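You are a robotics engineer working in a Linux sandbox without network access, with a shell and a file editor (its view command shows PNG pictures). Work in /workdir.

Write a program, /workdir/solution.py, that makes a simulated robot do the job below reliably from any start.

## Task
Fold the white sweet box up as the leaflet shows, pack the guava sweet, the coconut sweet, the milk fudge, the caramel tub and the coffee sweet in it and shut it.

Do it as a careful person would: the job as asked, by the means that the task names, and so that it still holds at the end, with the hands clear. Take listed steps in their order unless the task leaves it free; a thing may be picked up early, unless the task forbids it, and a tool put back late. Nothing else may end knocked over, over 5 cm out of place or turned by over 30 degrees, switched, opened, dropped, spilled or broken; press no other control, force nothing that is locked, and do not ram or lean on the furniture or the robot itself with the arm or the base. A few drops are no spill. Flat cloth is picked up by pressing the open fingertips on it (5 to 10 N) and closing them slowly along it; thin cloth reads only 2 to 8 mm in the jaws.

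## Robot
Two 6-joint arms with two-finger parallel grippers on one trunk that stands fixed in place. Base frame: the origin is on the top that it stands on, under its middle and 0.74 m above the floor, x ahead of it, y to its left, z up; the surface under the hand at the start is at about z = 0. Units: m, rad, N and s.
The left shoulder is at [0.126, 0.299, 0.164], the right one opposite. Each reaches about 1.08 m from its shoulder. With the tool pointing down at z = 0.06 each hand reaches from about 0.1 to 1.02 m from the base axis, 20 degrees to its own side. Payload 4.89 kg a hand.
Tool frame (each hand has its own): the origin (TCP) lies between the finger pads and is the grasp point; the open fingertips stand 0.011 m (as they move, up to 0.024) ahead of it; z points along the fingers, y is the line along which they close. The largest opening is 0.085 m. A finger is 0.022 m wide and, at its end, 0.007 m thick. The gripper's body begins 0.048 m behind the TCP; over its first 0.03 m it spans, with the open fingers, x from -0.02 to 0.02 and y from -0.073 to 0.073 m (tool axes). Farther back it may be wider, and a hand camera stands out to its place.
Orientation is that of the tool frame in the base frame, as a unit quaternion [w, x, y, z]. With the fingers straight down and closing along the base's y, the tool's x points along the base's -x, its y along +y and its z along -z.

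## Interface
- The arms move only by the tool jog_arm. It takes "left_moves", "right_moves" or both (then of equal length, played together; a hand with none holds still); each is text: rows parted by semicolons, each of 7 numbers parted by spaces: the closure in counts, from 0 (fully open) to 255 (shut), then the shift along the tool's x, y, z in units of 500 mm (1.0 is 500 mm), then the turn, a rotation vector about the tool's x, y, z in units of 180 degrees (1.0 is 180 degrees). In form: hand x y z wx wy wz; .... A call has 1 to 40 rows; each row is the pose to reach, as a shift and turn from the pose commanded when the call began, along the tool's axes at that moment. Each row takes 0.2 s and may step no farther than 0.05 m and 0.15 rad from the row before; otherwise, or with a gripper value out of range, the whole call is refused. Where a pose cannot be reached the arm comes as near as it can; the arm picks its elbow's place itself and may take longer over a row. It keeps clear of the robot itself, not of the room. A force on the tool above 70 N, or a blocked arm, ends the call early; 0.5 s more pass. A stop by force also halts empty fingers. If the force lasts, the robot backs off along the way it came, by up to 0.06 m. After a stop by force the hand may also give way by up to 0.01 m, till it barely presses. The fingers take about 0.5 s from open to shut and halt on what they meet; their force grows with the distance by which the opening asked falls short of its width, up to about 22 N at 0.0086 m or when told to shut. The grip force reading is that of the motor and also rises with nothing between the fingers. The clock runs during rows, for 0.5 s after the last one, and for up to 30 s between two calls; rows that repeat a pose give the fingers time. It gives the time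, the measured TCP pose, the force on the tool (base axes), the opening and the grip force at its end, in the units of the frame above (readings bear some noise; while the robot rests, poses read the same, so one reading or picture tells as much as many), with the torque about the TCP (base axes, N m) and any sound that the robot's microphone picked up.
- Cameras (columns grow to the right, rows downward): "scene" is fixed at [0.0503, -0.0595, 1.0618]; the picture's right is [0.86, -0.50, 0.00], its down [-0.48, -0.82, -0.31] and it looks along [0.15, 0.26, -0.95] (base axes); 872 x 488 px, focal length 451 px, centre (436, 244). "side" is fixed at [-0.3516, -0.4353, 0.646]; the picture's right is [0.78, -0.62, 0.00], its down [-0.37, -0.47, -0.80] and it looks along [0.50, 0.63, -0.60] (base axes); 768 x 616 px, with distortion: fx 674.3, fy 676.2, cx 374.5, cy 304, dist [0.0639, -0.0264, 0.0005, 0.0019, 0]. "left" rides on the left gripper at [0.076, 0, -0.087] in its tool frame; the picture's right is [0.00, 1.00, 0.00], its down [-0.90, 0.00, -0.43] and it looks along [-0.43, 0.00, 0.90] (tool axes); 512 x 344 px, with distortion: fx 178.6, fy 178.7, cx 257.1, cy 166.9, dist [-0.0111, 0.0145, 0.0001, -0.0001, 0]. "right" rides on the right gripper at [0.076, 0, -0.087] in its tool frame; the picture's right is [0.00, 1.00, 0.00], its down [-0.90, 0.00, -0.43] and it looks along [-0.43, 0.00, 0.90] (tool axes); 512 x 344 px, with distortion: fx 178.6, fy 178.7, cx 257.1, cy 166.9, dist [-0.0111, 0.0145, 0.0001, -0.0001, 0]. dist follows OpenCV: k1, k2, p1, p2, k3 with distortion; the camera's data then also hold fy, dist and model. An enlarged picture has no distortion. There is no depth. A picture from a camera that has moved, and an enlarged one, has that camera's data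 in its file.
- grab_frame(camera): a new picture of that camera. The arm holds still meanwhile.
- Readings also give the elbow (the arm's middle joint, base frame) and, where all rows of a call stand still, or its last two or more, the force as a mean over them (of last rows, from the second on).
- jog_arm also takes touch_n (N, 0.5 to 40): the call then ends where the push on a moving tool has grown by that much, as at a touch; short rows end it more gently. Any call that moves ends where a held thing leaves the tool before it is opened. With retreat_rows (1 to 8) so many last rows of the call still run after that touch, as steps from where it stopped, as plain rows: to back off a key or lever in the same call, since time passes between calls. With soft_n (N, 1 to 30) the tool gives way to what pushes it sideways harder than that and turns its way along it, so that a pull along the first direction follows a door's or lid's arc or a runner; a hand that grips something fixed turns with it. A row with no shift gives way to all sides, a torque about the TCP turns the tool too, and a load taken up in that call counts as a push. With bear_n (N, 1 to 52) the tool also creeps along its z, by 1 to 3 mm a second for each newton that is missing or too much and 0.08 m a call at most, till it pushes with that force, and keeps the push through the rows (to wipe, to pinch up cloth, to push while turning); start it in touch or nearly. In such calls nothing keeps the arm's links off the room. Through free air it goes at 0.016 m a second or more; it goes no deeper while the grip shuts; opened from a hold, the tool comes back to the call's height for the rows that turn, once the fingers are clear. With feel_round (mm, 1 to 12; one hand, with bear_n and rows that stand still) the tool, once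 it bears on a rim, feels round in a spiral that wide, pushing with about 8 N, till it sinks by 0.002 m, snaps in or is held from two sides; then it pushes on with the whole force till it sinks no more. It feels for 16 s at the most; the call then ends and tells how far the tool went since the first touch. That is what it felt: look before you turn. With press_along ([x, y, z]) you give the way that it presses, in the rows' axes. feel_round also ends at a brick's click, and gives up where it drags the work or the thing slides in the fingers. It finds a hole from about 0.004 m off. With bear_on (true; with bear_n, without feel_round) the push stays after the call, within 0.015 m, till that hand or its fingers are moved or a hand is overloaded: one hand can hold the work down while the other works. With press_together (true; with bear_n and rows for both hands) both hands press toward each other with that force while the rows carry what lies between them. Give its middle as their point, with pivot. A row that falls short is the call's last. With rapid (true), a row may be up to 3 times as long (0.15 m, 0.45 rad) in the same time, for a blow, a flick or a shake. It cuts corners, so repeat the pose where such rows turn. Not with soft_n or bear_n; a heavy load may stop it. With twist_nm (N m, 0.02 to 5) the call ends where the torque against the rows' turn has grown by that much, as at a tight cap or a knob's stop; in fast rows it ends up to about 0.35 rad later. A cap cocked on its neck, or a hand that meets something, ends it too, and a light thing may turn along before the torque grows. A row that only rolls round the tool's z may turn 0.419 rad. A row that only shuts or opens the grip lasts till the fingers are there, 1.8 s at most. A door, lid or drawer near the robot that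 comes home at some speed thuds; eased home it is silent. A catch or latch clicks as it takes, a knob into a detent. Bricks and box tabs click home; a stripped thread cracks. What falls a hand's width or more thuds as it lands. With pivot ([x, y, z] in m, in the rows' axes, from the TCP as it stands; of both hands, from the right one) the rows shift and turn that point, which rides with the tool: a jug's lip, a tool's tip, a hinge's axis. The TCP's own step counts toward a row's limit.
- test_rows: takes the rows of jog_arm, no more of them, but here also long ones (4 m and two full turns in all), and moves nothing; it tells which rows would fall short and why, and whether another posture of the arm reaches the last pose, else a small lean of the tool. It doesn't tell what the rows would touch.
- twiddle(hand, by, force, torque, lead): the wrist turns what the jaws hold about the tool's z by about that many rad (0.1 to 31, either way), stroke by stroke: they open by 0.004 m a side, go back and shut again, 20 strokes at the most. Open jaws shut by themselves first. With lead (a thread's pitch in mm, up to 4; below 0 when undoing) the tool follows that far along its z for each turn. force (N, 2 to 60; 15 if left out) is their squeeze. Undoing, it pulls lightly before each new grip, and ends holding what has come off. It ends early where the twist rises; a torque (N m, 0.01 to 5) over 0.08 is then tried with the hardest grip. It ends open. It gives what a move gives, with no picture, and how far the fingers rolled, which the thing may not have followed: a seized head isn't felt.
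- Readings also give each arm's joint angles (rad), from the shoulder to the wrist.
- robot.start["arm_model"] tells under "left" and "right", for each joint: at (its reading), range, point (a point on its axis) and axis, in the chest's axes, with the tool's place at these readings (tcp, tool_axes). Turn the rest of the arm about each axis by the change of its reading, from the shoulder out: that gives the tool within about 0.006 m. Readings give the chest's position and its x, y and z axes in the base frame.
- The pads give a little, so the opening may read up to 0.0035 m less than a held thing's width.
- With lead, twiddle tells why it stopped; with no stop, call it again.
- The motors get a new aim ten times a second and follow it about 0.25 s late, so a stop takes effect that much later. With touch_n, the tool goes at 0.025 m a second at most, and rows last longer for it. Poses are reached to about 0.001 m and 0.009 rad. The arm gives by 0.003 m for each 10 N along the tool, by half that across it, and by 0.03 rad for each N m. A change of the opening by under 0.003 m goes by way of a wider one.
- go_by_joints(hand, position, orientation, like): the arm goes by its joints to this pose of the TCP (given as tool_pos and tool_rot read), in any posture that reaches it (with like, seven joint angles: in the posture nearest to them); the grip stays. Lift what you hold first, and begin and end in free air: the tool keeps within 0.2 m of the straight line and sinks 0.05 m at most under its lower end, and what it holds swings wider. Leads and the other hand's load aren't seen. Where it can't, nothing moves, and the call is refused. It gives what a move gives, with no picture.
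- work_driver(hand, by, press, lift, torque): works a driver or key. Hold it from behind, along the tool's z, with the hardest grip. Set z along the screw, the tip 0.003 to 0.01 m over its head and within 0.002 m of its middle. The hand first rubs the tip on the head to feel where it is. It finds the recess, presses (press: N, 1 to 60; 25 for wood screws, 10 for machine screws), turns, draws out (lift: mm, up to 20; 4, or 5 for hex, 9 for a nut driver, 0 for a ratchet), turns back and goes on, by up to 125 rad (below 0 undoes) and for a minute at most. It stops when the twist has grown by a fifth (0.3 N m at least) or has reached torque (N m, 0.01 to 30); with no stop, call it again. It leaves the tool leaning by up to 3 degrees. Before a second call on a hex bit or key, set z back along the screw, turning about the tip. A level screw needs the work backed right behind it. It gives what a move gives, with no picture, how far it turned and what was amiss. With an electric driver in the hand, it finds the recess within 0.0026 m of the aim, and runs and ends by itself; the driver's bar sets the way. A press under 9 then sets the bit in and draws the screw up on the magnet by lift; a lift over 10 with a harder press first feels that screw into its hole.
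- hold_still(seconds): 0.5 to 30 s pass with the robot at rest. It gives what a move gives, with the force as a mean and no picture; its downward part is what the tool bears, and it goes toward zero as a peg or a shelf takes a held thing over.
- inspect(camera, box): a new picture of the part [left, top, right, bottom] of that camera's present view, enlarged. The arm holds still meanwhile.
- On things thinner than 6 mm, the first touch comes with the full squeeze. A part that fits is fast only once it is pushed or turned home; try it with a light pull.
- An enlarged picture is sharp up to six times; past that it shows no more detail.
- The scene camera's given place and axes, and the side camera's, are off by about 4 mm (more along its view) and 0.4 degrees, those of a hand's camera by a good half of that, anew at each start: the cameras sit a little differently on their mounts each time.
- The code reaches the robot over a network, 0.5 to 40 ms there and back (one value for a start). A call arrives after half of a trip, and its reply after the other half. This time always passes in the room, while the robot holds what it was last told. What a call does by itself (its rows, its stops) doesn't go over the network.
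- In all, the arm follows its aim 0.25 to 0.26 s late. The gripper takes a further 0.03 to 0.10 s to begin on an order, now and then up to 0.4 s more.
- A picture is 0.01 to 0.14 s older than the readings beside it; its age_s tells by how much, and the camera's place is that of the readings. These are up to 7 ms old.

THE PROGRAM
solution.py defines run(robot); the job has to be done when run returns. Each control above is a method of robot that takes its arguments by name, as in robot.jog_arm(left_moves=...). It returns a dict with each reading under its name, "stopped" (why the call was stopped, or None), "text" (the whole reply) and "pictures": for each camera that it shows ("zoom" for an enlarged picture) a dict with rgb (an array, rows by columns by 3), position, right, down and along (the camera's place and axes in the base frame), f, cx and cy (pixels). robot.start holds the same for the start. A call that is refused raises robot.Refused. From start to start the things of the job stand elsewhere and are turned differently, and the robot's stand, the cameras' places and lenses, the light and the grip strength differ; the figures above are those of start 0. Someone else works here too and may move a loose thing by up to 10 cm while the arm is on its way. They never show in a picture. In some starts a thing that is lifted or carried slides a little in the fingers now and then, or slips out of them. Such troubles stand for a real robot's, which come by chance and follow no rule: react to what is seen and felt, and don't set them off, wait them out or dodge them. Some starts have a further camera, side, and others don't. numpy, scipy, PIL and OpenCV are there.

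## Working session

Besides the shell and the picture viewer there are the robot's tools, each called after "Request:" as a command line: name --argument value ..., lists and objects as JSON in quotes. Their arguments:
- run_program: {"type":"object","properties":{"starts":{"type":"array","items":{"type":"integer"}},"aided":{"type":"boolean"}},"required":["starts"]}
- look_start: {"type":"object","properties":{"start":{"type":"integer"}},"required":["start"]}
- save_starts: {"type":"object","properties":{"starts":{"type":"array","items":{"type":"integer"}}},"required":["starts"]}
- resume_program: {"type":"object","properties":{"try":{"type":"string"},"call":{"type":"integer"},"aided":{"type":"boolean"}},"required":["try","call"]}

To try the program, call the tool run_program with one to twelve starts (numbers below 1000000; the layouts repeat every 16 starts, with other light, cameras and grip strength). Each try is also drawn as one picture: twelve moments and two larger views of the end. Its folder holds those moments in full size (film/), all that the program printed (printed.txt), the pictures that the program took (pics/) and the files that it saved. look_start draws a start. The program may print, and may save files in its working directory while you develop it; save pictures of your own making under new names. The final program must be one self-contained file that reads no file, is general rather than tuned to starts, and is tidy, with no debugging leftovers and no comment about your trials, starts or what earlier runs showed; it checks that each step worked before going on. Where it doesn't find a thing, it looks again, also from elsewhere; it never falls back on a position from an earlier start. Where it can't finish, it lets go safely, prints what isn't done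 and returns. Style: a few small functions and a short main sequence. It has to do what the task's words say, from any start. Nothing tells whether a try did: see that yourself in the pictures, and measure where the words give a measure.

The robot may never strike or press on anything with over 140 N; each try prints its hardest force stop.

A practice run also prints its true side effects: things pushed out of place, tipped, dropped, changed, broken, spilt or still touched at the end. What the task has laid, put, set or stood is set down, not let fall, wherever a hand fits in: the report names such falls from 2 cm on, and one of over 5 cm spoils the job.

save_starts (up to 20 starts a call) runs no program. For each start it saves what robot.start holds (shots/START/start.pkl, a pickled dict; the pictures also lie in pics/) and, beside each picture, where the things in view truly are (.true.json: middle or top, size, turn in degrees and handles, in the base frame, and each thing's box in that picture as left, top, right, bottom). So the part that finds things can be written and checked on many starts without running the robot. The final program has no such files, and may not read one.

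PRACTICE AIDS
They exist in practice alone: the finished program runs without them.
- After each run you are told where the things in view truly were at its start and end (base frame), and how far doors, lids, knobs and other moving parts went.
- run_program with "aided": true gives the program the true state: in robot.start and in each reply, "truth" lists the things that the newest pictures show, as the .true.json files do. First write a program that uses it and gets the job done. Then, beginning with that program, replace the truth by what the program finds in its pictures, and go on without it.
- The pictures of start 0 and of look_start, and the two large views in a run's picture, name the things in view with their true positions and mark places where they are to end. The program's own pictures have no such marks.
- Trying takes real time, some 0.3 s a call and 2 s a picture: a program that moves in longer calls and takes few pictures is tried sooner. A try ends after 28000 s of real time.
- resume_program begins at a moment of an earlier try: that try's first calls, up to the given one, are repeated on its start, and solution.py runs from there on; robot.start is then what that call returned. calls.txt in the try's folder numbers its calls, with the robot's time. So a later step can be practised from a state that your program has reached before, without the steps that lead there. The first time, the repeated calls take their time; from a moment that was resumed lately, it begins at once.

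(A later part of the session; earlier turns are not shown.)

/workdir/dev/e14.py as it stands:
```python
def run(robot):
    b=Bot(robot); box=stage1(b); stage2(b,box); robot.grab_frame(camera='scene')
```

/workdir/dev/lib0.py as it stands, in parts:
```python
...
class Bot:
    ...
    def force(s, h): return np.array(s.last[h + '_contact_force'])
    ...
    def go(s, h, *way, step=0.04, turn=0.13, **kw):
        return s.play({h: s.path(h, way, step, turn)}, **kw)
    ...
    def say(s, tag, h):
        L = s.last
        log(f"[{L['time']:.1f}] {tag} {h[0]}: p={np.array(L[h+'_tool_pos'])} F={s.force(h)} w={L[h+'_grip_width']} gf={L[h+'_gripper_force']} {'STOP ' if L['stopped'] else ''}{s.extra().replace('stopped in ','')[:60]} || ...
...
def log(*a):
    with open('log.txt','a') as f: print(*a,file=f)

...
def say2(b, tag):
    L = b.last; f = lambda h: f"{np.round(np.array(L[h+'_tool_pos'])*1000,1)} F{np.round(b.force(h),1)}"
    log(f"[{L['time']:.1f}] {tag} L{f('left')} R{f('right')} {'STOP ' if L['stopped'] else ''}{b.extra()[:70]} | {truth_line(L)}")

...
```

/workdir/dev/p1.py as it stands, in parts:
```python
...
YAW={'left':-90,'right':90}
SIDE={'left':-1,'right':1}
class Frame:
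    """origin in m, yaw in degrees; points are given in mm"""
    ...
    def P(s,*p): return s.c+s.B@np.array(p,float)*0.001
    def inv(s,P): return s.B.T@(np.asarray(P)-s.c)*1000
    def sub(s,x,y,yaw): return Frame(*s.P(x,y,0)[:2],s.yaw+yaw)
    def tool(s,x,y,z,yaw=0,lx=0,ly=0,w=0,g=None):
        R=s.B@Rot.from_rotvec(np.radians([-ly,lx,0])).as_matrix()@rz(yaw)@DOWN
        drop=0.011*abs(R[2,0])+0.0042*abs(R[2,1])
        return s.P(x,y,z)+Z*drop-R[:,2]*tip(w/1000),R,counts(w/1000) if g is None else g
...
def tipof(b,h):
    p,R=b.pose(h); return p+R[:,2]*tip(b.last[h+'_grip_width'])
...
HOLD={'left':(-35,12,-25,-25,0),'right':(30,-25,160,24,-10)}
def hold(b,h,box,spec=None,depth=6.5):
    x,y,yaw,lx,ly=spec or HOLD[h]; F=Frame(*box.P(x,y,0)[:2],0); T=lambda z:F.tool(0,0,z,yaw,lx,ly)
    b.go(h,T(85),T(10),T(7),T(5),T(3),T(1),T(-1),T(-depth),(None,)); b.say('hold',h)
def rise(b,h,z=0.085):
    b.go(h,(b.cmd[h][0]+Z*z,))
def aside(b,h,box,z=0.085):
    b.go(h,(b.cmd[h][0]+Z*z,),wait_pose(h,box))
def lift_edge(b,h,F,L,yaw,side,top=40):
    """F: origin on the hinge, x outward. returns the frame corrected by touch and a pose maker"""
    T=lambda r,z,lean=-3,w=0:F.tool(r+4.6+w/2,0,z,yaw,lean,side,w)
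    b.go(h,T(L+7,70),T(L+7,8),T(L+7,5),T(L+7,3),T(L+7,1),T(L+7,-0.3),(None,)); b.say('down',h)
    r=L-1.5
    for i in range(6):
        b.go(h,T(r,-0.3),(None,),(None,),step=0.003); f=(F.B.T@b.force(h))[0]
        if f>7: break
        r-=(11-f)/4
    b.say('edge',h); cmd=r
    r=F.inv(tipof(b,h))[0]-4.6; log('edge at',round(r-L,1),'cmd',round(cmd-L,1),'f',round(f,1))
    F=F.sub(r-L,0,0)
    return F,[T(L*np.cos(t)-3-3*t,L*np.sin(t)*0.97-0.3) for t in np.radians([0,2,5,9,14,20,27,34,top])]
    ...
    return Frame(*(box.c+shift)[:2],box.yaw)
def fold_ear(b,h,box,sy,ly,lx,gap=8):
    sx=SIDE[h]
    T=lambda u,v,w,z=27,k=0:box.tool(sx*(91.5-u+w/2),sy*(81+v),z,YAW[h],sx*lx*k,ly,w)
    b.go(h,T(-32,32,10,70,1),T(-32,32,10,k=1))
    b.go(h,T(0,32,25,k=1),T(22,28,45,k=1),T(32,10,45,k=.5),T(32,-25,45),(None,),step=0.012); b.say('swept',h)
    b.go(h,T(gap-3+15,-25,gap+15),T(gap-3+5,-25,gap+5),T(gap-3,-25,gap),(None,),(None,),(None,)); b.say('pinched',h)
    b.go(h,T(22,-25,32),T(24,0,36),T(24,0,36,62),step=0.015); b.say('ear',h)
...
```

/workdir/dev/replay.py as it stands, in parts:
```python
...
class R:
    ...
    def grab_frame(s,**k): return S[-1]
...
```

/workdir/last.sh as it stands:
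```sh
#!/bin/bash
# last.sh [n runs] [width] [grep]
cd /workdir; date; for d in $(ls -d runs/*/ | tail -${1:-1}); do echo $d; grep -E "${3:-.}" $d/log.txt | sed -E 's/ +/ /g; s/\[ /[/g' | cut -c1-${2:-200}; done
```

```bash
cd /workdir; ./last.sh 1 170
```

```text
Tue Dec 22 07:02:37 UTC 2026
runs/019_start12/
[13.1] hold r: p=[0.1264 0.1471 0.029 ] F=[0.2 -3.7 11.6] w=0.0 gf=28.3 || BOX [85, 177, 2] -179 t0
[15.0] drag r: p=[0.059 0.1677 0.0289] F=[4.4 -1.2 9.4] w=0.0 gf=28.8 || BOX [37, 194, 2] -178 t0
[18.5] hold r: p=[0.0775 0.1661 0.0285] F=[-7.3 -5.5 25. ] w=0.0 gf=28.9 || BOX [36, 194, 2] -178 t0
[21.1] down l: p=[-0.116 0.21 0.0258] F=[1.1 -0.3 0.3] w=0.0 gf=31.8 || BOX [37, 194, 2] -178 t0
[24.9] edge l: p=[-0.1066 0.2115 0.0255] F=[-8.4 2.5 0.2] w=0.0 gf=31.6 || BOX [38, 195, 2] -178 t0
edge at -1.8 cmd -4.5 f 8.3
[27.3] lifted l: p=[-0.0915 0.2126 0.0559] F=[-11.4 2.5 3.2] w=0.0 gf=31.4 || BOX [41, 196, 2] -178 t0; rs=39
[29.4] over l: p=[-0.0309 0.2134 0.0483] F=[1. -0.4 0.3] w=0.0 gf=31.4 || BOX [43, 196, 2] -178 t0; rs=14
[31.2] set l: p=[-0.0873 0.2116 0.1014] F=[0.2 0.4 0.5] w=0.0 gf=32.0 || BOX [43, 196, 2] -178 t0; rs=14
[37.4] pinch l: p=[-0.0527 0.1682 0.0491] F=[-0.7 0. -0.4] w=0.0 gf=31.2 || BOX [42, 195, 2] -178 t0; rs=14
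[38.4] carried l: p=[-0.0624 0.1638 0.0487] F=[0.5 -0.6 0.2] w=0.0 gf=32.0 || BOX [42, 195, 2] -178 t0; rs=14
[40.1] left it l: p=[-0.0609 0.1643 0.0988] F=[0.1 0.6 0. ] w=0.0358 gf=0.0 || BOX [42, 195, 2] -178 t0; rs=14
[44.5] hold l: p=[-0.0156 0.1988 0.0284] F=[1.9 4. 31.2] w=0.0 gf=28.8 || BOX [42, 195, 2] -178 t0; rs=14
[46.8] down r: p=[0.1818 0.1428 0.0266] F=[2.5 -3.6 6.9] w=0.0 gf=28.3 || BOX [42, 195, 2] -178 t0; rs=14
[54.1] edge r: p=[0.1652 0.1427 0.0266] F=[3.6 -1. 7.2] w=0.0 gf=28.9 || BOX [42, 195, 2] -178 t0; rs=14
edge at -8.6 cmd -13.1 f 3.6
[56.5] lifted r: p=[0.1401 0.1428 0.0552] F=[-0.3 -0.1 0.3] w=0.0 gf=31.3 || BOX [42, 195, 2] -178 t0; rs=14
[58.6] over r: p=[0.0862 0.1416 0.0444] F=[-0.1 1.1 0.3] w=0.0 gf=31.3 || BOX [42, 194, 2] -178 t0; rs=14
[60.4] set r: p=[0.1436 0.1421 0.0993] F=[-0.1 -0.9 0. ] w=0.0 gf=31.7 || BOX [42, 194, 2] -178 t0; rs=14
[64.5] swept r: p=[0.1041 0.1308 0.0493] F=[0.7 0.6 0.3] w=0.045 gf=0.0 || BOX [42, 194, 2] -178 t0; rs=14
[66.2] pinched r: p=[0.1123 0.1302 0.0513] F=[0.1 0.3 -0.7] w=0.0076 gf=0.0 || BOX [42, 194, 2] -178 t0; rs=14
[68.0] ear r: p=[0.1091 0.1055 0.0847] F=[-0.2 -0.2 -0.7] w=0.0363 gf=0.1 || BOX [42, 194, 2] -178 t0; rs=14
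[72.7] swept r: p=[0.1036 0.2335 0.0514] F=[0.2 0.1 0.3] w=0.0452 gf=0.1 || BOX [42, 194, 2] -178 t0; rs=14
[74.4] pinched r: p=[0.1126 0.2322 0.0533] F=[-0.4 -1.1 0.3] w=0.0081 gf=0.0 || BOX [42, 194, 2] -178 t0; rs=14
[76.2] ear r: p=[0.1081 0.2591 0.0852] F=[0.8 -0.3 0. ] w=0.0354 gf=0.1 || BOX [42, 194, 2] -178 t0; rs=14
 SHORT right 0.0044 
[85.0] hold r: p=[0.0619 0.1574 0.0285] F=[-0.6 -8.1 24.4] w=0.0 gf=29.3 || BOX [42, 195, 2] -178 t0; rs=14
[89.5] swept l: p=[-0.0606 0.1351 0.051 ] F=[-0.2 0.4 -0.4] w=0.045 gf=0.0 || BOX [42, 195, 2] -178 t0; rs=14
[91.3] pinched l: p=[-0.0679 0.1344 0.0519] F=[0.5 0.2 0.8] w=0.0071 gf=0.0 || BOX [42, 195, 2] -178 t0; rs=14
[93.0] ear l: p=[-0.0637 0.1112 0.0852] F=[-0.6 -0.6 -1.1] w=0.0365 gf=0.1 || BOX [42, 195, 2] -178 t0; rs=14
[97.7] swept l: p=[-0.0602 0.234 0.0515] F=[0.5 0.1 0.1] w=0.0451 gf=0.1 || BOX [42, 196, 2] -178 t0; rs=14
[99.5] pinched l: p=[-0.0697 0.2336 0.0528] F=[-0.3 0.2 0. ] w=0.0082 gf=0.1 || BOX [42, 196, 2] -178 t0; rs=14
[101.2] ear l: p=[-0.0651 0.2588 0.0862] F=[-0.2 0. 0.5] w=0.0359 gf=0.1 || BOX [42, 196, 2] -178 t0; rs=14
```

```bash
cd /workdir/dev; python3 - <<'EOF'
p='/workdir/dev/p1.py'; s=open(p).read()
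a=s.index("def hold("); e=s.index("def rise(")
s=s[:a]+'''def hold(b,h,box,spec=None,depth=6.5):
    x,y,yaw,lx,ly=spec or HOLD[h]; F=Frame(*box.P(x,y,0)[:2],0); T=lambda z:F.tool(0,0,z,yaw,lx,ly)
    p,R,g=T(3); d=R[:,2]/-R[2,2]*[0.75,0.75,1]*0.001
    b.go(h,T(85),T(10),T(7),T(5),T(3),(p+2*d,),(p+4*d,),(p+(3+depth)*d,),(None,)); b.say('hold',h)
'''+s[e:]
a=s.index("def lift_edge("); e=s.index("def fold_ear(")
s=s[:a]+'''def lift_edge(b,h,F,L,yaw,side,top=60):
    """F: origin on the hinge, x outward. returns the frame corrected by touch"""
    T=lambda r,z,lean=-3:F.tool(r+4.6,0,z,yaw,lean,side)
    b.go(h,T(L+7,70),T(L+7,8),T(L+7,5),T(L+7,3),T(L+7,1),T(L+7,-0.3),(None,)); z=-0.3
    for i in range(4):
        if b.force(h)[2]>1.2: break
        z-=0.6; b.go(h,T(L+7,z),(None,),(None,))
    b.say('down',h)
    r=L-2
    for i in range(6):
        b.go(h,T(r,z),(None,),(None,),step=0.003); f=(F.B.T@b.force(h))[0]
        if f>8: break
        r-=(12-f)/4
    b.say('edge',h); cmd=r
    r=F.inv(tipof(b,h))[0]-4.6; log('edge at',round(r-L,1),'cmd',round(cmd-L,1),'f',round(f,1),'z',z)
    F=F.sub(r-L,0,0)
    b.go(h,*[T(L*np.cos(t)-3,L*np.sin(t)*0.97+z) for t in np.radians([0,2,5,9,14,20,27,33])],(None,)); b.say('first',h)
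    b.go(h,T(L+4,L*0.4),T(L+4,1.5),T(L-1,1.5),step=0.015); b.say('again',h)
    b.go(h,*[T(L*np.cos(t)-3,L*(np.sin(t)-0.2)+1.5) for t in np.radians([12,16,22,30,40,50,top])],(None,)); b.say('second',h)
    return F
def fold_wall(b,h,box,y,side,lean,angle=150):
    sx=SIDE[h]; F=box.sub(sx*91.5,y,0 if sx>0 else 180)
    F2=lift_edge(b,h,F,49,90,side*sx); shift=F2.c-F.c
    a=np.radians(angle); T=lambda r,z,lean:F2.tool(r+4.6,0,z,90,lean,side*sx)
    end=T(38*np.cos(a)+1.5*np.sin(a),1.5+38*np.sin(a)-1.5*np.cos(a),lean)
    b.go(h,T(-15,30,lean),end,(None,),(None,),step=0.012); b.say('over',h)
    b.go(h,T(-12,32,lean),T(25,36,lean),T(25,75,lean),step=0.02); b.say('set',h)
    return Frame(*(box.c+shift)[:2],box.yaw)
'''+s[e:]
open(p,'w').write(s)
EOF
cat lib0.py p1.py e14.py > ../solution.py; python3 mock.py 12
```

```text
TIGHT 49 (0.03, 'w3/w1(o)', 'right', 6, ((0.098), (0.269), (0.051))) ['run:207', 'stage2:201', 'fold_ear:172']
TIGHT 51 (0.013, 'w3/w1(o)', 'right', 5, ((0.099), (0.258), (0.087))) ['run:207', 'stage2:201', 'fold_ear:174']
TIGHT 52 (0.034, 'w3/w1(o)', 'right', 0, ((0.122), (0.233), (0.101))) ['run:207', 'stage2:202', 'go:55']
start 12 time 121 calls 64
```

Request:
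run_program --starts '[12]' --aided true

```text
start 12: the program ran to its end; ended at 113 s after 54 calls; force stops 1, the hardest at 70 N; side effects: none; picture: runs/020_start12/film.png
truly, at the start (base frame, m): white sweet box middle [0.085, 0.176, 0.002], turned -179.0 degrees; guava sweet middle [0.299, 0.297, 0.018], turned -86.0 degrees; white sweet box inside top [0.085, 0.175, 0.003], turned -179.0 degrees; coconut sweet middle [0.299, 0.207, 0.018], turned -90.0 degrees; milk fudge middle [0.298, 0.117, 0.018], turned -96.0 degrees; caramel tub middle [0.298, 0.027, 0.018], turned -90.0 degrees; coffee sweet middle [0.298, -0.063, 0.018], turned -87.0 degrees; sweet box leaflet middle [0.513, 0.045, 0.133], turned -73.0 degrees; yellow face cloth middle [0.356, 0.613, 0.02], its own corners [[0.258, 0.627, 0.003], [0.335, 0.555, 0.003], [0.529, 0.632, 0.003], [0.325, 0.723, 0.005]], 34% lying open; sweets board middle [0.298, 0.117, 0.005], turned -90.0 degrees; white sweet box left front ear middle [0.2, 0.288, 0.002], turned to -0.0 degrees (shut 90.0, open 0.0); white sweet box left back ear middle [0.203, 0.07, 0.002], turned to 0.0 degrees (shut 90.0, open 0.0); white sweet box left lid wing middle [0.195, -0.037, 0.002], turned to 0.0 degrees (shut 90.0, open 0.0)
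truly, at the end (base frame, m): white sweet box middle [0.017, 0.166, 0.002], turned -178.0 degrees; guava sweet middle [0.299, 0.297, 0.018], turned -86.0 degrees; white sweet box inside top [0.017, 0.165, 0.003], turned -178.0 degrees; coconut sweet middle [0.299, 0.207, 0.018], turned -90.0 degrees; milk fudge middle [0.298, 0.117, 0.018], turned -96.0 degrees; caramel tub middle [0.298, 0.027, 0.018], turned -90.0 degrees; coffee sweet middle [0.298, -0.063, 0.018], turned -87.0 degrees; white sweet box right side middle [-0.082, 0.162, 0.025], turned to 71.9 degrees (shut 90.0, open 0.0); white sweet box left side middle [0.116, 0.17, 0.025], turned to 71.3 degrees (shut 90.0, open 0.0); sweets board middle [0.298, 0.117, 0.005], turned -90.0 degrees; white sweet box right front ear middle [-0.086, 0.272, 0.025], turned to 1.9 degrees (shut 90.0, open 0.0); white sweet box left back ear middle [0.117, 0.062, 0.026], turned to 6.3 degrees (shut 90.0, open 0.0); white sweet box right back ear middle [-0.079, 0.054, 0.025], turned to -1.3 degrees (shut 90.0, open 0.0); white sweet box left front ear middle [0.111, 0.28, 0.025], turned to 1.2 degrees (shut 90.0, open 0.0); white sweet box left lid wing middle [0.131, -0.045, 0.002], turned to 0.1 degrees (shut 90.0, open 0.0); white sweet box back wall middle [0.021, 0.058, 0.002], turned to 0.1 degrees (shut 90.0, open 0.0)
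truly, parts that move: white sweet box left front ear turns from 90 (shut) to 0 (open) degrees: -0 at the start, -10.8 to 1.4 on the way, 1.2 at the end; white sweet box left back ear turns from 90 (shut) to 0 (open) degrees: 0 at the start, -10.7 to 9.1 on the way, 6.3 at the end; white sweet box left lid wing turns from 90 (shut) to 0 (open) degrees: 0 at the start, 0 to 0.1 on the way, 0.1 at the end; white sweet box right side turns from 90 (shut) to 0 (open) degrees: 0 at the start, 0 to 140.3 on the way, 71.9 at the end; white sweet box right front ear turns from 90 (shut) to 0 (open) degrees: -0 at the start, -11.1 to 13.4 on the way, 1.9 at the end; white sweet box right back ear turns from 90 (shut) to 0 (open) degrees: 0 at the start, -11 to 1.4 on the way, -1.3 at the end; white sweet box front wall turns from 90 (shut) to 0 (open) degrees: -0 at the start, -4.4 to 0.8 on the way, -0 at the end; white sweet box wall top turns from 90 (shut) to 0 (open) degrees: -0 at the start, -0 to 1.6 on the way, 0.7 at the end
```

```bash
cd /workdir; ./last.sh 1 170
```

```text
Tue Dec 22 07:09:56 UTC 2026
runs/020_start12/
[13.1] hold r: p=[0.1256 0.1475 0.029 ] F=[2.5 -4.1 11.1] w=0.0 gf=28.3 || BOX [85, 177, 2] -179 t0
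[15.0] drag r: p=[0.0573 0.1681 0.0289] F=[4.5 -1. 9.2] w=0.0 gf=28.8 || BOX [37, 194, 2] -178 t0
[18.5] hold r: p=[0.0781 0.1665 0.0285] F=[1.2 -9.5 25.4] w=0.0 gf=28.8 || BOX [37, 194, 2] -178 t0
[25.7] down l: p=[-0.1147 0.2106 0.0231] F=[0.1 0.1 0.4] w=0.0 gf=31.2 || BOX [36, 194, 2] -178 t0
[28.4] edge l: p=[-0.108 0.2107 0.0236] F=[-11. 3.1 0.5] w=0.0 gf=31.4 || BOX [37, 195, 2] -178 t0
edge at 0.7 cmd -3.5 f 10.9 z -2.7
[30.7] first l: p=[-0.0994 0.2123 0.0491] F=[-11.6 2.7 1.6] w=0.0 gf=31.6 || BOX [38, 196, 2] -178 t0; rs=32
[32.3] again l: p=[-0.1076 0.212 0.028 ] F=[-2. 0.9 0.6] w=0.0 gf=31.4 || BOX [38, 196, 2] -178 t0; rs=7
[34.4] second l: p=[-0.0837 0.2132 0.0628] F=[-14.6 4.4 14. ] w=0.0 gf=31.2 || BOX [39, 196, 1] -178 t0; rs=56
[36.4] over l: p=[-0.0339 0.2136 0.0486] F=[-10.1 -0.6 5.1] w=0.0 gf=31.4 || BOX [39, 196, 1] -178 t0; rs=140; rfe=-11; rbe=-11
[38.1] set l: p=[-0.0901 0.2116 0.0991] F=[-0.5 -0.7 -0.1] w=0.0 gf=31.5 || BOX [39, 196, 2] -178 t0; rs=71
[44.0] pinch l: p=[-0.0551 0.1676 0.0475] F=[-0.2 -0.5 0.5] w=0.0026 gf=23.7 || BOX [36, 196, 2] -178 t0; rs=90
[44.9] carried l: p=[-0.0623 0.1641 0.0475] F=[-1. 0.2 0.1] w=0.0026 gf=23.7 || BOX [29, 189, 2] -180 t0; rs=90
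[46.7] left it l: p=[-0.0613 0.1634 0.0979] F=[-0.4 -0.2 -0.7] w=0.0358 gf=0.0 || BOX [33, 189, 2] 180 t0; rs=71
[51.0] hold l: p=[-0.0142 0.1991 0.0284] F=[-8.9 7.2 27.4] w=0.0 gf=29.0 || BOX [34, 188, 2] 180 t0; rs=71
[55.7] down r: p=[0.1822 0.1421 0.024 ] F=[2.3 -2.7 5.9] w=0.0 gf=31.2 || BOX [34, 188, 2] 180 t0; rs=71
[57.2] edge r: p=[0.1771 0.1421 0.024 ] F=[14.8 -1.4 3.8] w=0.0 gf=31.4 || BOX [34, 188, 2] 180 t0; rs=71
edge at 3.5 cmd -2 f 14.8 z -1.5
[59.6] first r: p=[0.1699 0.1416 0.0492] F=[11.9 -3.5 2.1] w=0.0 gf=30.8 || BOX [34, 188, 2] 180 t0; rs=71; ls=32
[61.1] again r: p=[0.1783 0.1411 0.0255] F=[3.7 -0.2 2.1] w=0.0 gf=31.1 || BOX [34, 188, 2] 180 t0; rs=71; ls=5
[63.3] second r: p=[0.1556 0.1414 0.061 ] F=[12.6 -2.9 9.1] w=0.0 gf=30.8 || BOX [34, 188, 1] 180 t0; rs=71; ls=56
[65.2] over r: p=[0.1016 0.1426 0.0499] F=[6.5 0.3 7.1] w=0.0 gf=31.8 || BOX [34, 188, 1] 180 t0; rs=71; ls=140; lbe=-11; lfe=-11
[67.1] set r: p=[0.1561 0.1416 0.1003] F=[0.9 0.9 0.7] w=0.0 gf=31.4 || BOX [34, 188, 2] 180 t0; rs=71; ls=72
[70.8] swept r: p=[0.1171 0.0995 0.0504] F=[-0.5 0.4 -0.7] w=0.0459 gf=0.1 STOP row 9 (left hand): the force on the tool passed its limit at || BOX [34, 187, 2] 179 t0; l
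[72.5] pinched r: p=[0.1248 0.1312 0.0514] F=[0.2 -0.7 0. ] w=0.008 gf=0.8 || BOX [32, 190, 2] -180 t0; rs=71; lbe=9; ls=85
[74.3] ear r: p=[0.1186 0.1057 0.0854] F=[0.4 -0.1 -0.1] w=0.0362 gf=0.0 || BOX [32, 189, 2] 180 t0; rs=71; lbe=9; ls=72
[79.0] swept r: p=[0.1166 0.2326 0.051 ] F=[1.7 0.8 0.3] w=0.0455 gf=0.1 || BOX [15, 173, 2] 178 t0; ls=123; rs=71; iw=1
[80.7] pinched r: p=[0.1241 0.2318 0.0519] F=[1.9 0.1 -0.7] w=0.0075 gf=0.1 || BOX [15, 173, 2] 178 t0; ls=96; rs=71; iw=1
[82.5] ear r: p=[0.1196 0.2575 0.0872] F=[-0.3 0.1 0.3] w=0.0362 gf=0.0 || BOX [13, 174, 2] 178 t0; lfe=1; rs=71; ls=72; iw=1
 SHORT right 0.0043 
[91.3] hold r: p=[0.0723 0.1581 0.0285] F=[4.6 -5.7 25.1] w=0.0 gf=29.2 || BOX [14, 174, 2] 178 t0; ls=72; lbe=6; lfe=1; rs=71
[96.0] swept l: p=[-0.0475 0.1343 0.0492] F=[-3. -0.4 0.4] w=0.0454 gf=1.3 || BOX [14, 177, 2] 177 t0; ls=72; rs=110; rbe=1; lbe=6; lfe=1
[97.8] pinched l: p=[-0.056 0.1362 0.055 ] F=[2.7 7.5 11.3] w=0.0101 gf=8.1 || BOX [14, 177, 1] 177 t0; ls=72; rs=123; rbe=-1; lbe=6; lfe=1; rfe=-1
[99.5] ear l: p=[-0.0506 0.111 0.0853] F=[-0.3 0.9 1. ] w=0.0365 gf=0.1 || BOX [14, 176, 2] 178 t0; ls=72; rbe=-1; rs=72; lbe=6; lfe=1
[104.8] swept l: p=[-0.0499 0.2337 0.0504] F=[-11. 5.4 2.1] w=0.0458 gf=5.7 || BOX [15, 164, 3] -176 t1; ls=72; rfe=13; rs=113; fw=-4; wt=2; lbe=6; bw=1; iw=2; lfe=1
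[106.5] pinched l: p=[-0.0571 0.2318 0.055 ] F=[-2.5 2.5 10.1] w=0.0107 gf=17.7 || BOX [18, 164, 1] -177 t0; ls=71; rs=120; fw=1; lbe=6; wt=1; iw=1; lfe=1
[108.3] ear l: p=[-0.0506 0.26 0.0859] F=[0.8 0.3 -0.1] w=0.0365 gf=0.1 || BOX [17, 167, 2] -178 t0; ls=71; rfe=2; lbe=6; rs=72; iw=1; lfe=1
```

```bash
cd /workdir; grep STOP runs/020_start12/log.txt; python3 - <<'EOF'
import json
S=[json.loads(l) for l in open('/workdir/runs/020_start12/states.txt')]
for s in S:
    if 66<s['time']<75: print(s['time'],s['stopped'],s['left_contact_force'],s['left_torque'],s['left_tool_pos'],s['right_contact_force'],s['right_tool_pos'])
EOF
```

```text
[70.8] swept r: p=[0.1171 0.0995 0.0504] F=[-0.5  0.4 -0.7] w=0.0459 gf=0.1 STOP row 9 (left hand): the force on the tool passed its limit at || BOX [34, 187, 2] 179 t0; lbe=9; rs=71; ls=75; fw=1
67.1 None [-7.2, 4.0, 27.3] [0.22, 0.17, 0.04] [-0.0139, 0.1984, 0.0284] [0.9, 0.9, 0.7] [0.1561, 0.1416, 0.1003]
68.5 None [-6.9, 4.4, 27.2] [0.2, 0.19, 0.02] [-0.0138, 0.1984, 0.0284] [0.1, 0.3, -0.6] [0.1646, 0.0732, 0.0506]
70.8 stopped in row 9 (left hand): the force on the tool passed its limit at 70 N (the readings are from after the stop); the commanded pose is now the measured one [-2.2, -1.9, 4.5] [-0.02, 0.03, 0.01] [-0.014, 0.1982, 0.0293] [-0.5, 0.4, -0.7] [0.1171, 0.0995, 0.0504]
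72.5 None [-1.4, -0.2, 3.7] [0.02, 0.06, -0.02] [-0.0139, 0.1986, 0.0293] [0.2, -0.7, 0.0] [0.1248, 0.1312, 0.0514]
74.3 None [-0.5, 0.2, 3.3] [0.02, 0.04, -0.03] [-0.0139, 0.1986, 0.0293] [0.4, -0.1, -0.1] [0.1186, 0.1057, 0.0854]
```

View /workdir/runs/020_start12/film.png

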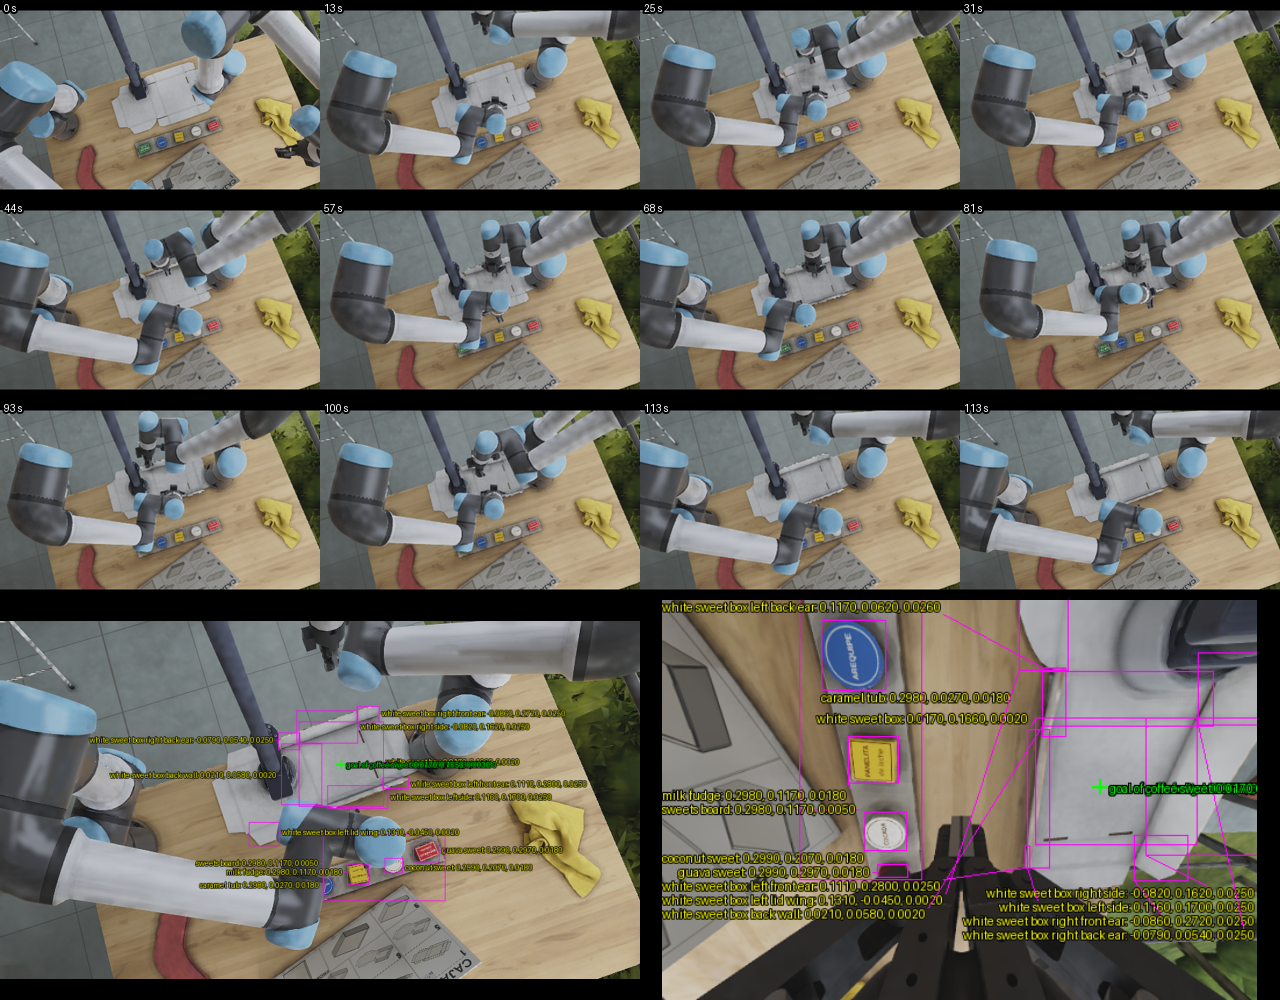

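```bash
cd /workdir/dev; grep -n "6[78]\.[0-9] s" ../runs/020_start12/calls.txt; cat > e15.py <<'EOF'
def run(robot):
    b=Bot(robot); box=Frame(0.0335,0.187,0); h='right'; sx=1; sy=-1; ly=0; lx=6
    T=lambda u,v,w,z=27,k=0:box.tool(sx*(91.5-u+w/2),sy*(81+v),z,YAW[h],sx*lx*k,ly,w)
    say2(b,'s')
    for t in [T(-16,32,18,k=1),T(0,32,25,k=1),T(11,30,35,k=1),T(22,28,45,k=1),T(27,19,45,k=.75),T(32,10,45,k=.5),T(32,0,45,k=.3),T(32,-10,45,k=.2),T(32,-25,45)]:
        b.go(h,t,step=0.012); say2(b,'t')
        if b.last['stopped']: break
    robot.grab_frame(camera='right'); robot.grab_frame(camera='scene')
EOF
cat lib0.py p1.py e15.py > ../solution.py
```

```text
32:32 67.1 s jog_arm
33:33 68.5 s jog_arm
```

Request:
resume_program --try "020_start12" --call 33 --aided true

```text
start 12: the program ran to its end; ended at 75 s after 8 calls; force stops 1, the hardest at 70 N; side effects: sweet box is still touched; sweet box left back ear is still touched; picture: runs/021_start12/film.png
truly, at the start (base frame, m): white sweet box middle [0.085, 0.176, 0.002], turned -179.0 degrees; guava sweet middle [0.299, 0.297, 0.018], turned -86.0 degrees; white sweet box inside top [0.085, 0.175, 0.003], turned -179.0 degrees; coconut sweet middle [0.299, 0.207, 0.018], turned -90.0 degrees; milk fudge middle [0.298, 0.117, 0.018], turned -96.0 degrees; caramel tub middle [0.298, 0.027, 0.018], turned -90.0 degrees; coffee sweet middle [0.298, -0.063, 0.018], turned -87.0 degrees; sweet box leaflet middle [0.513, 0.045, 0.133], turned -73.0 degrees; yellow face cloth middle [0.356, 0.613, 0.02], its own corners [[0.258, 0.627, 0.003], [0.335, 0.555, 0.003], [0.529, 0.632, 0.003], [0.325, 0.723, 0.005]], 34% lying open; sweets board middle [0.298, 0.117, 0.005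], turned -90.0 degrees; white sweet box left front ear middle [0.2, 0.288, 0.002], turned to -0.0 degrees (shut 90.0, open 0.0); white sweet box left back ear middle [0.203, 0.07, 0.002], turned to 0.0 degrees (shut 90.0, open 0.0); white sweet box left lid wing middle [0.195, -0.037, 0.002], turned to 0.0 degrees (shut 90.0, open 0.0)
truly, at the end (base frame, m): white sweet box middle [0.034, 0.188, 0.002], turned 179.0 degrees; guava sweet middle [0.299, 0.297, 0.018], turned -86.0 degrees; white sweet box inside top [0.034, 0.186, 0.003], turned 179.0 degrees; coconut sweet middle [0.299, 0.207, 0.018], turned -90.0 degrees; milk fudge middle [0.298, 0.117, 0.018], turned -96.0 degrees; caramel tub middle [0.298, 0.027, 0.018], turned -90.0 degrees; coffee sweet middle [0.298, -0.063, 0.018], turned -87.0 degrees; white sweet box left back ear middle [0.13, 0.078, 0.025], turned to 3.7 degrees (shut 90.0, open 0.0); white sweet box right side middle [-0.065, 0.188, 0.025], turned to 71.3 degrees (shut 90.0, open 0.0); white sweet box left side middle [0.133, 0.187, 0.025], turned to 72.8 degrees (shut 90.0, open 0.0); white sweet box back wall middle [0.033, 0.079, 0.002], turned to 0.0 degrees (shut 90.0, open 0.0); white sweet box right front ear middle [-0.064, 0.298, 0.025], turned to -0.5 degrees (shut 90.0, open 0.0); white sweet box front wall middle [0.035, 0.296, 0.002], turned to 0.8 degrees (shut 90.0, open 0.0); white sweet box right back ear middle [-0.066, 0.08, 0.025], turned to -0.5 degrees (shut 90.0, open 0.0); white sweet box left lid wing middle [0.138, -0.029, 0.002], turned to 0.1 degrees (shut 90.0, open 0.0); white sweet box wall top middle [0.036, 0.324, 0.002], turned to 0.0 degrees (shut 90.0, open 0.0)
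truly, parts that move: white sweet box left front ear turns from 90 (shut) to 0 (open) degrees: -0 at the start, -10.8 to -0 on the way, -10.8 at the end; white sweet box left back ear turns from 90 (shut) to 0 (open) degrees: 0 at the start, -10.7 to 17.5 on the way, 3.7 at the end; white sweet box left lid wing turns from 90 (shut) to 0 (open) degrees: 0 at the start, 0 to 0.1 on the way, 0.1 at the end; white sweet box right side turns from 90 (shut) to 0 (open) degrees: 0 at the start, 0 to 140.3 on the way, 71.3 at the end; white sweet box right front ear turns from 90 (shut) to 0 (open) degrees: -0 at the start, -11.1 to -0 on the way, -0.5 at the end; white sweet box right back ear turns from 90 (shut) to 0 (open) degrees: 0 at the start, -11 to 0.2 on the way, -0.5 at the end; white sweet box front wall turns from 90 (shut) to 0 (open) degrees: -0 at the start, -0 to 1.6 on the way, 0.8 at the end; white sweet box wall top turns from 90 (shut) to 0 (open) degrees: -0 at the start, -0 to -0 on the way, 0 at the end
```

```bash
cd /workdir; ./last.sh 1 200
```

```text
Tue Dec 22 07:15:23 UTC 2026
runs/021_start12/
[68.5] s L[-13.8 198.4 28.2] F[-6.7 4. 27.1] R[164.4 73.1 50.4] F[0.5 -0.4 0.1] | BOX [34, 188, 2] 180 t0; rs=71; ls=72
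[69.8] t L[-13.7 198.4 28.2] F[-6.4 3.8 27.4] R[153.2 74.2 52.5] F[1.1 -0.6 0.4] | BOX [34, 188, 2] 180 t0; lbe=8; rs=71; ls=81
[70.7] t L[-13.7 198.3 28.2] F[-6.1 4.2 27. ] R[141.2 74.6 51.5] F[3.1 -0.9 0.2] | BOX [34, 188, 2] 180 t0; lbe=17; rs=71; ls=96
[72.0] t L[-13.7 198.3 28.6] F[-6.4 4.2 28.8] R[136.3 77.4 51.4] F[4.9 -5.4 0.4] | BOX [34, 188, 2] 180 t0; lbe=17; rs=71; ls=101; bw=-2
[73.2] t L[-13.8 198.3 29.5] F[-6.7 5.2 32. ] R[130.6 78.3 50. ] F[5.8 -5.1 -0.3] | BOX [34, 188, 3] 180 t1; lbe=17; rs=71; bw=-4; ls=109; fw=1
[74.0] t L[-13.8 198.4 29.8] F[-6.7 5.8 32.4] R[124.2 86.5 50.5] F[7.3 -5.5 1.7] | BOX [34, 188, 3] 180 t1; lbe=18; rs=71; bw=-6; ls=112; fw=2
[75.0] t L[-13.7 198. 29. ] F[-1.3 -1. 3.4] R[118.3 94.1 50.7] F[0. 0.2 -0.6] STOP stopped in row 1 (left hand): the force on the tool passed its limit a | BOX [34, 188, 2] 179 t0; lbe=4; rs=71; ls=73
```

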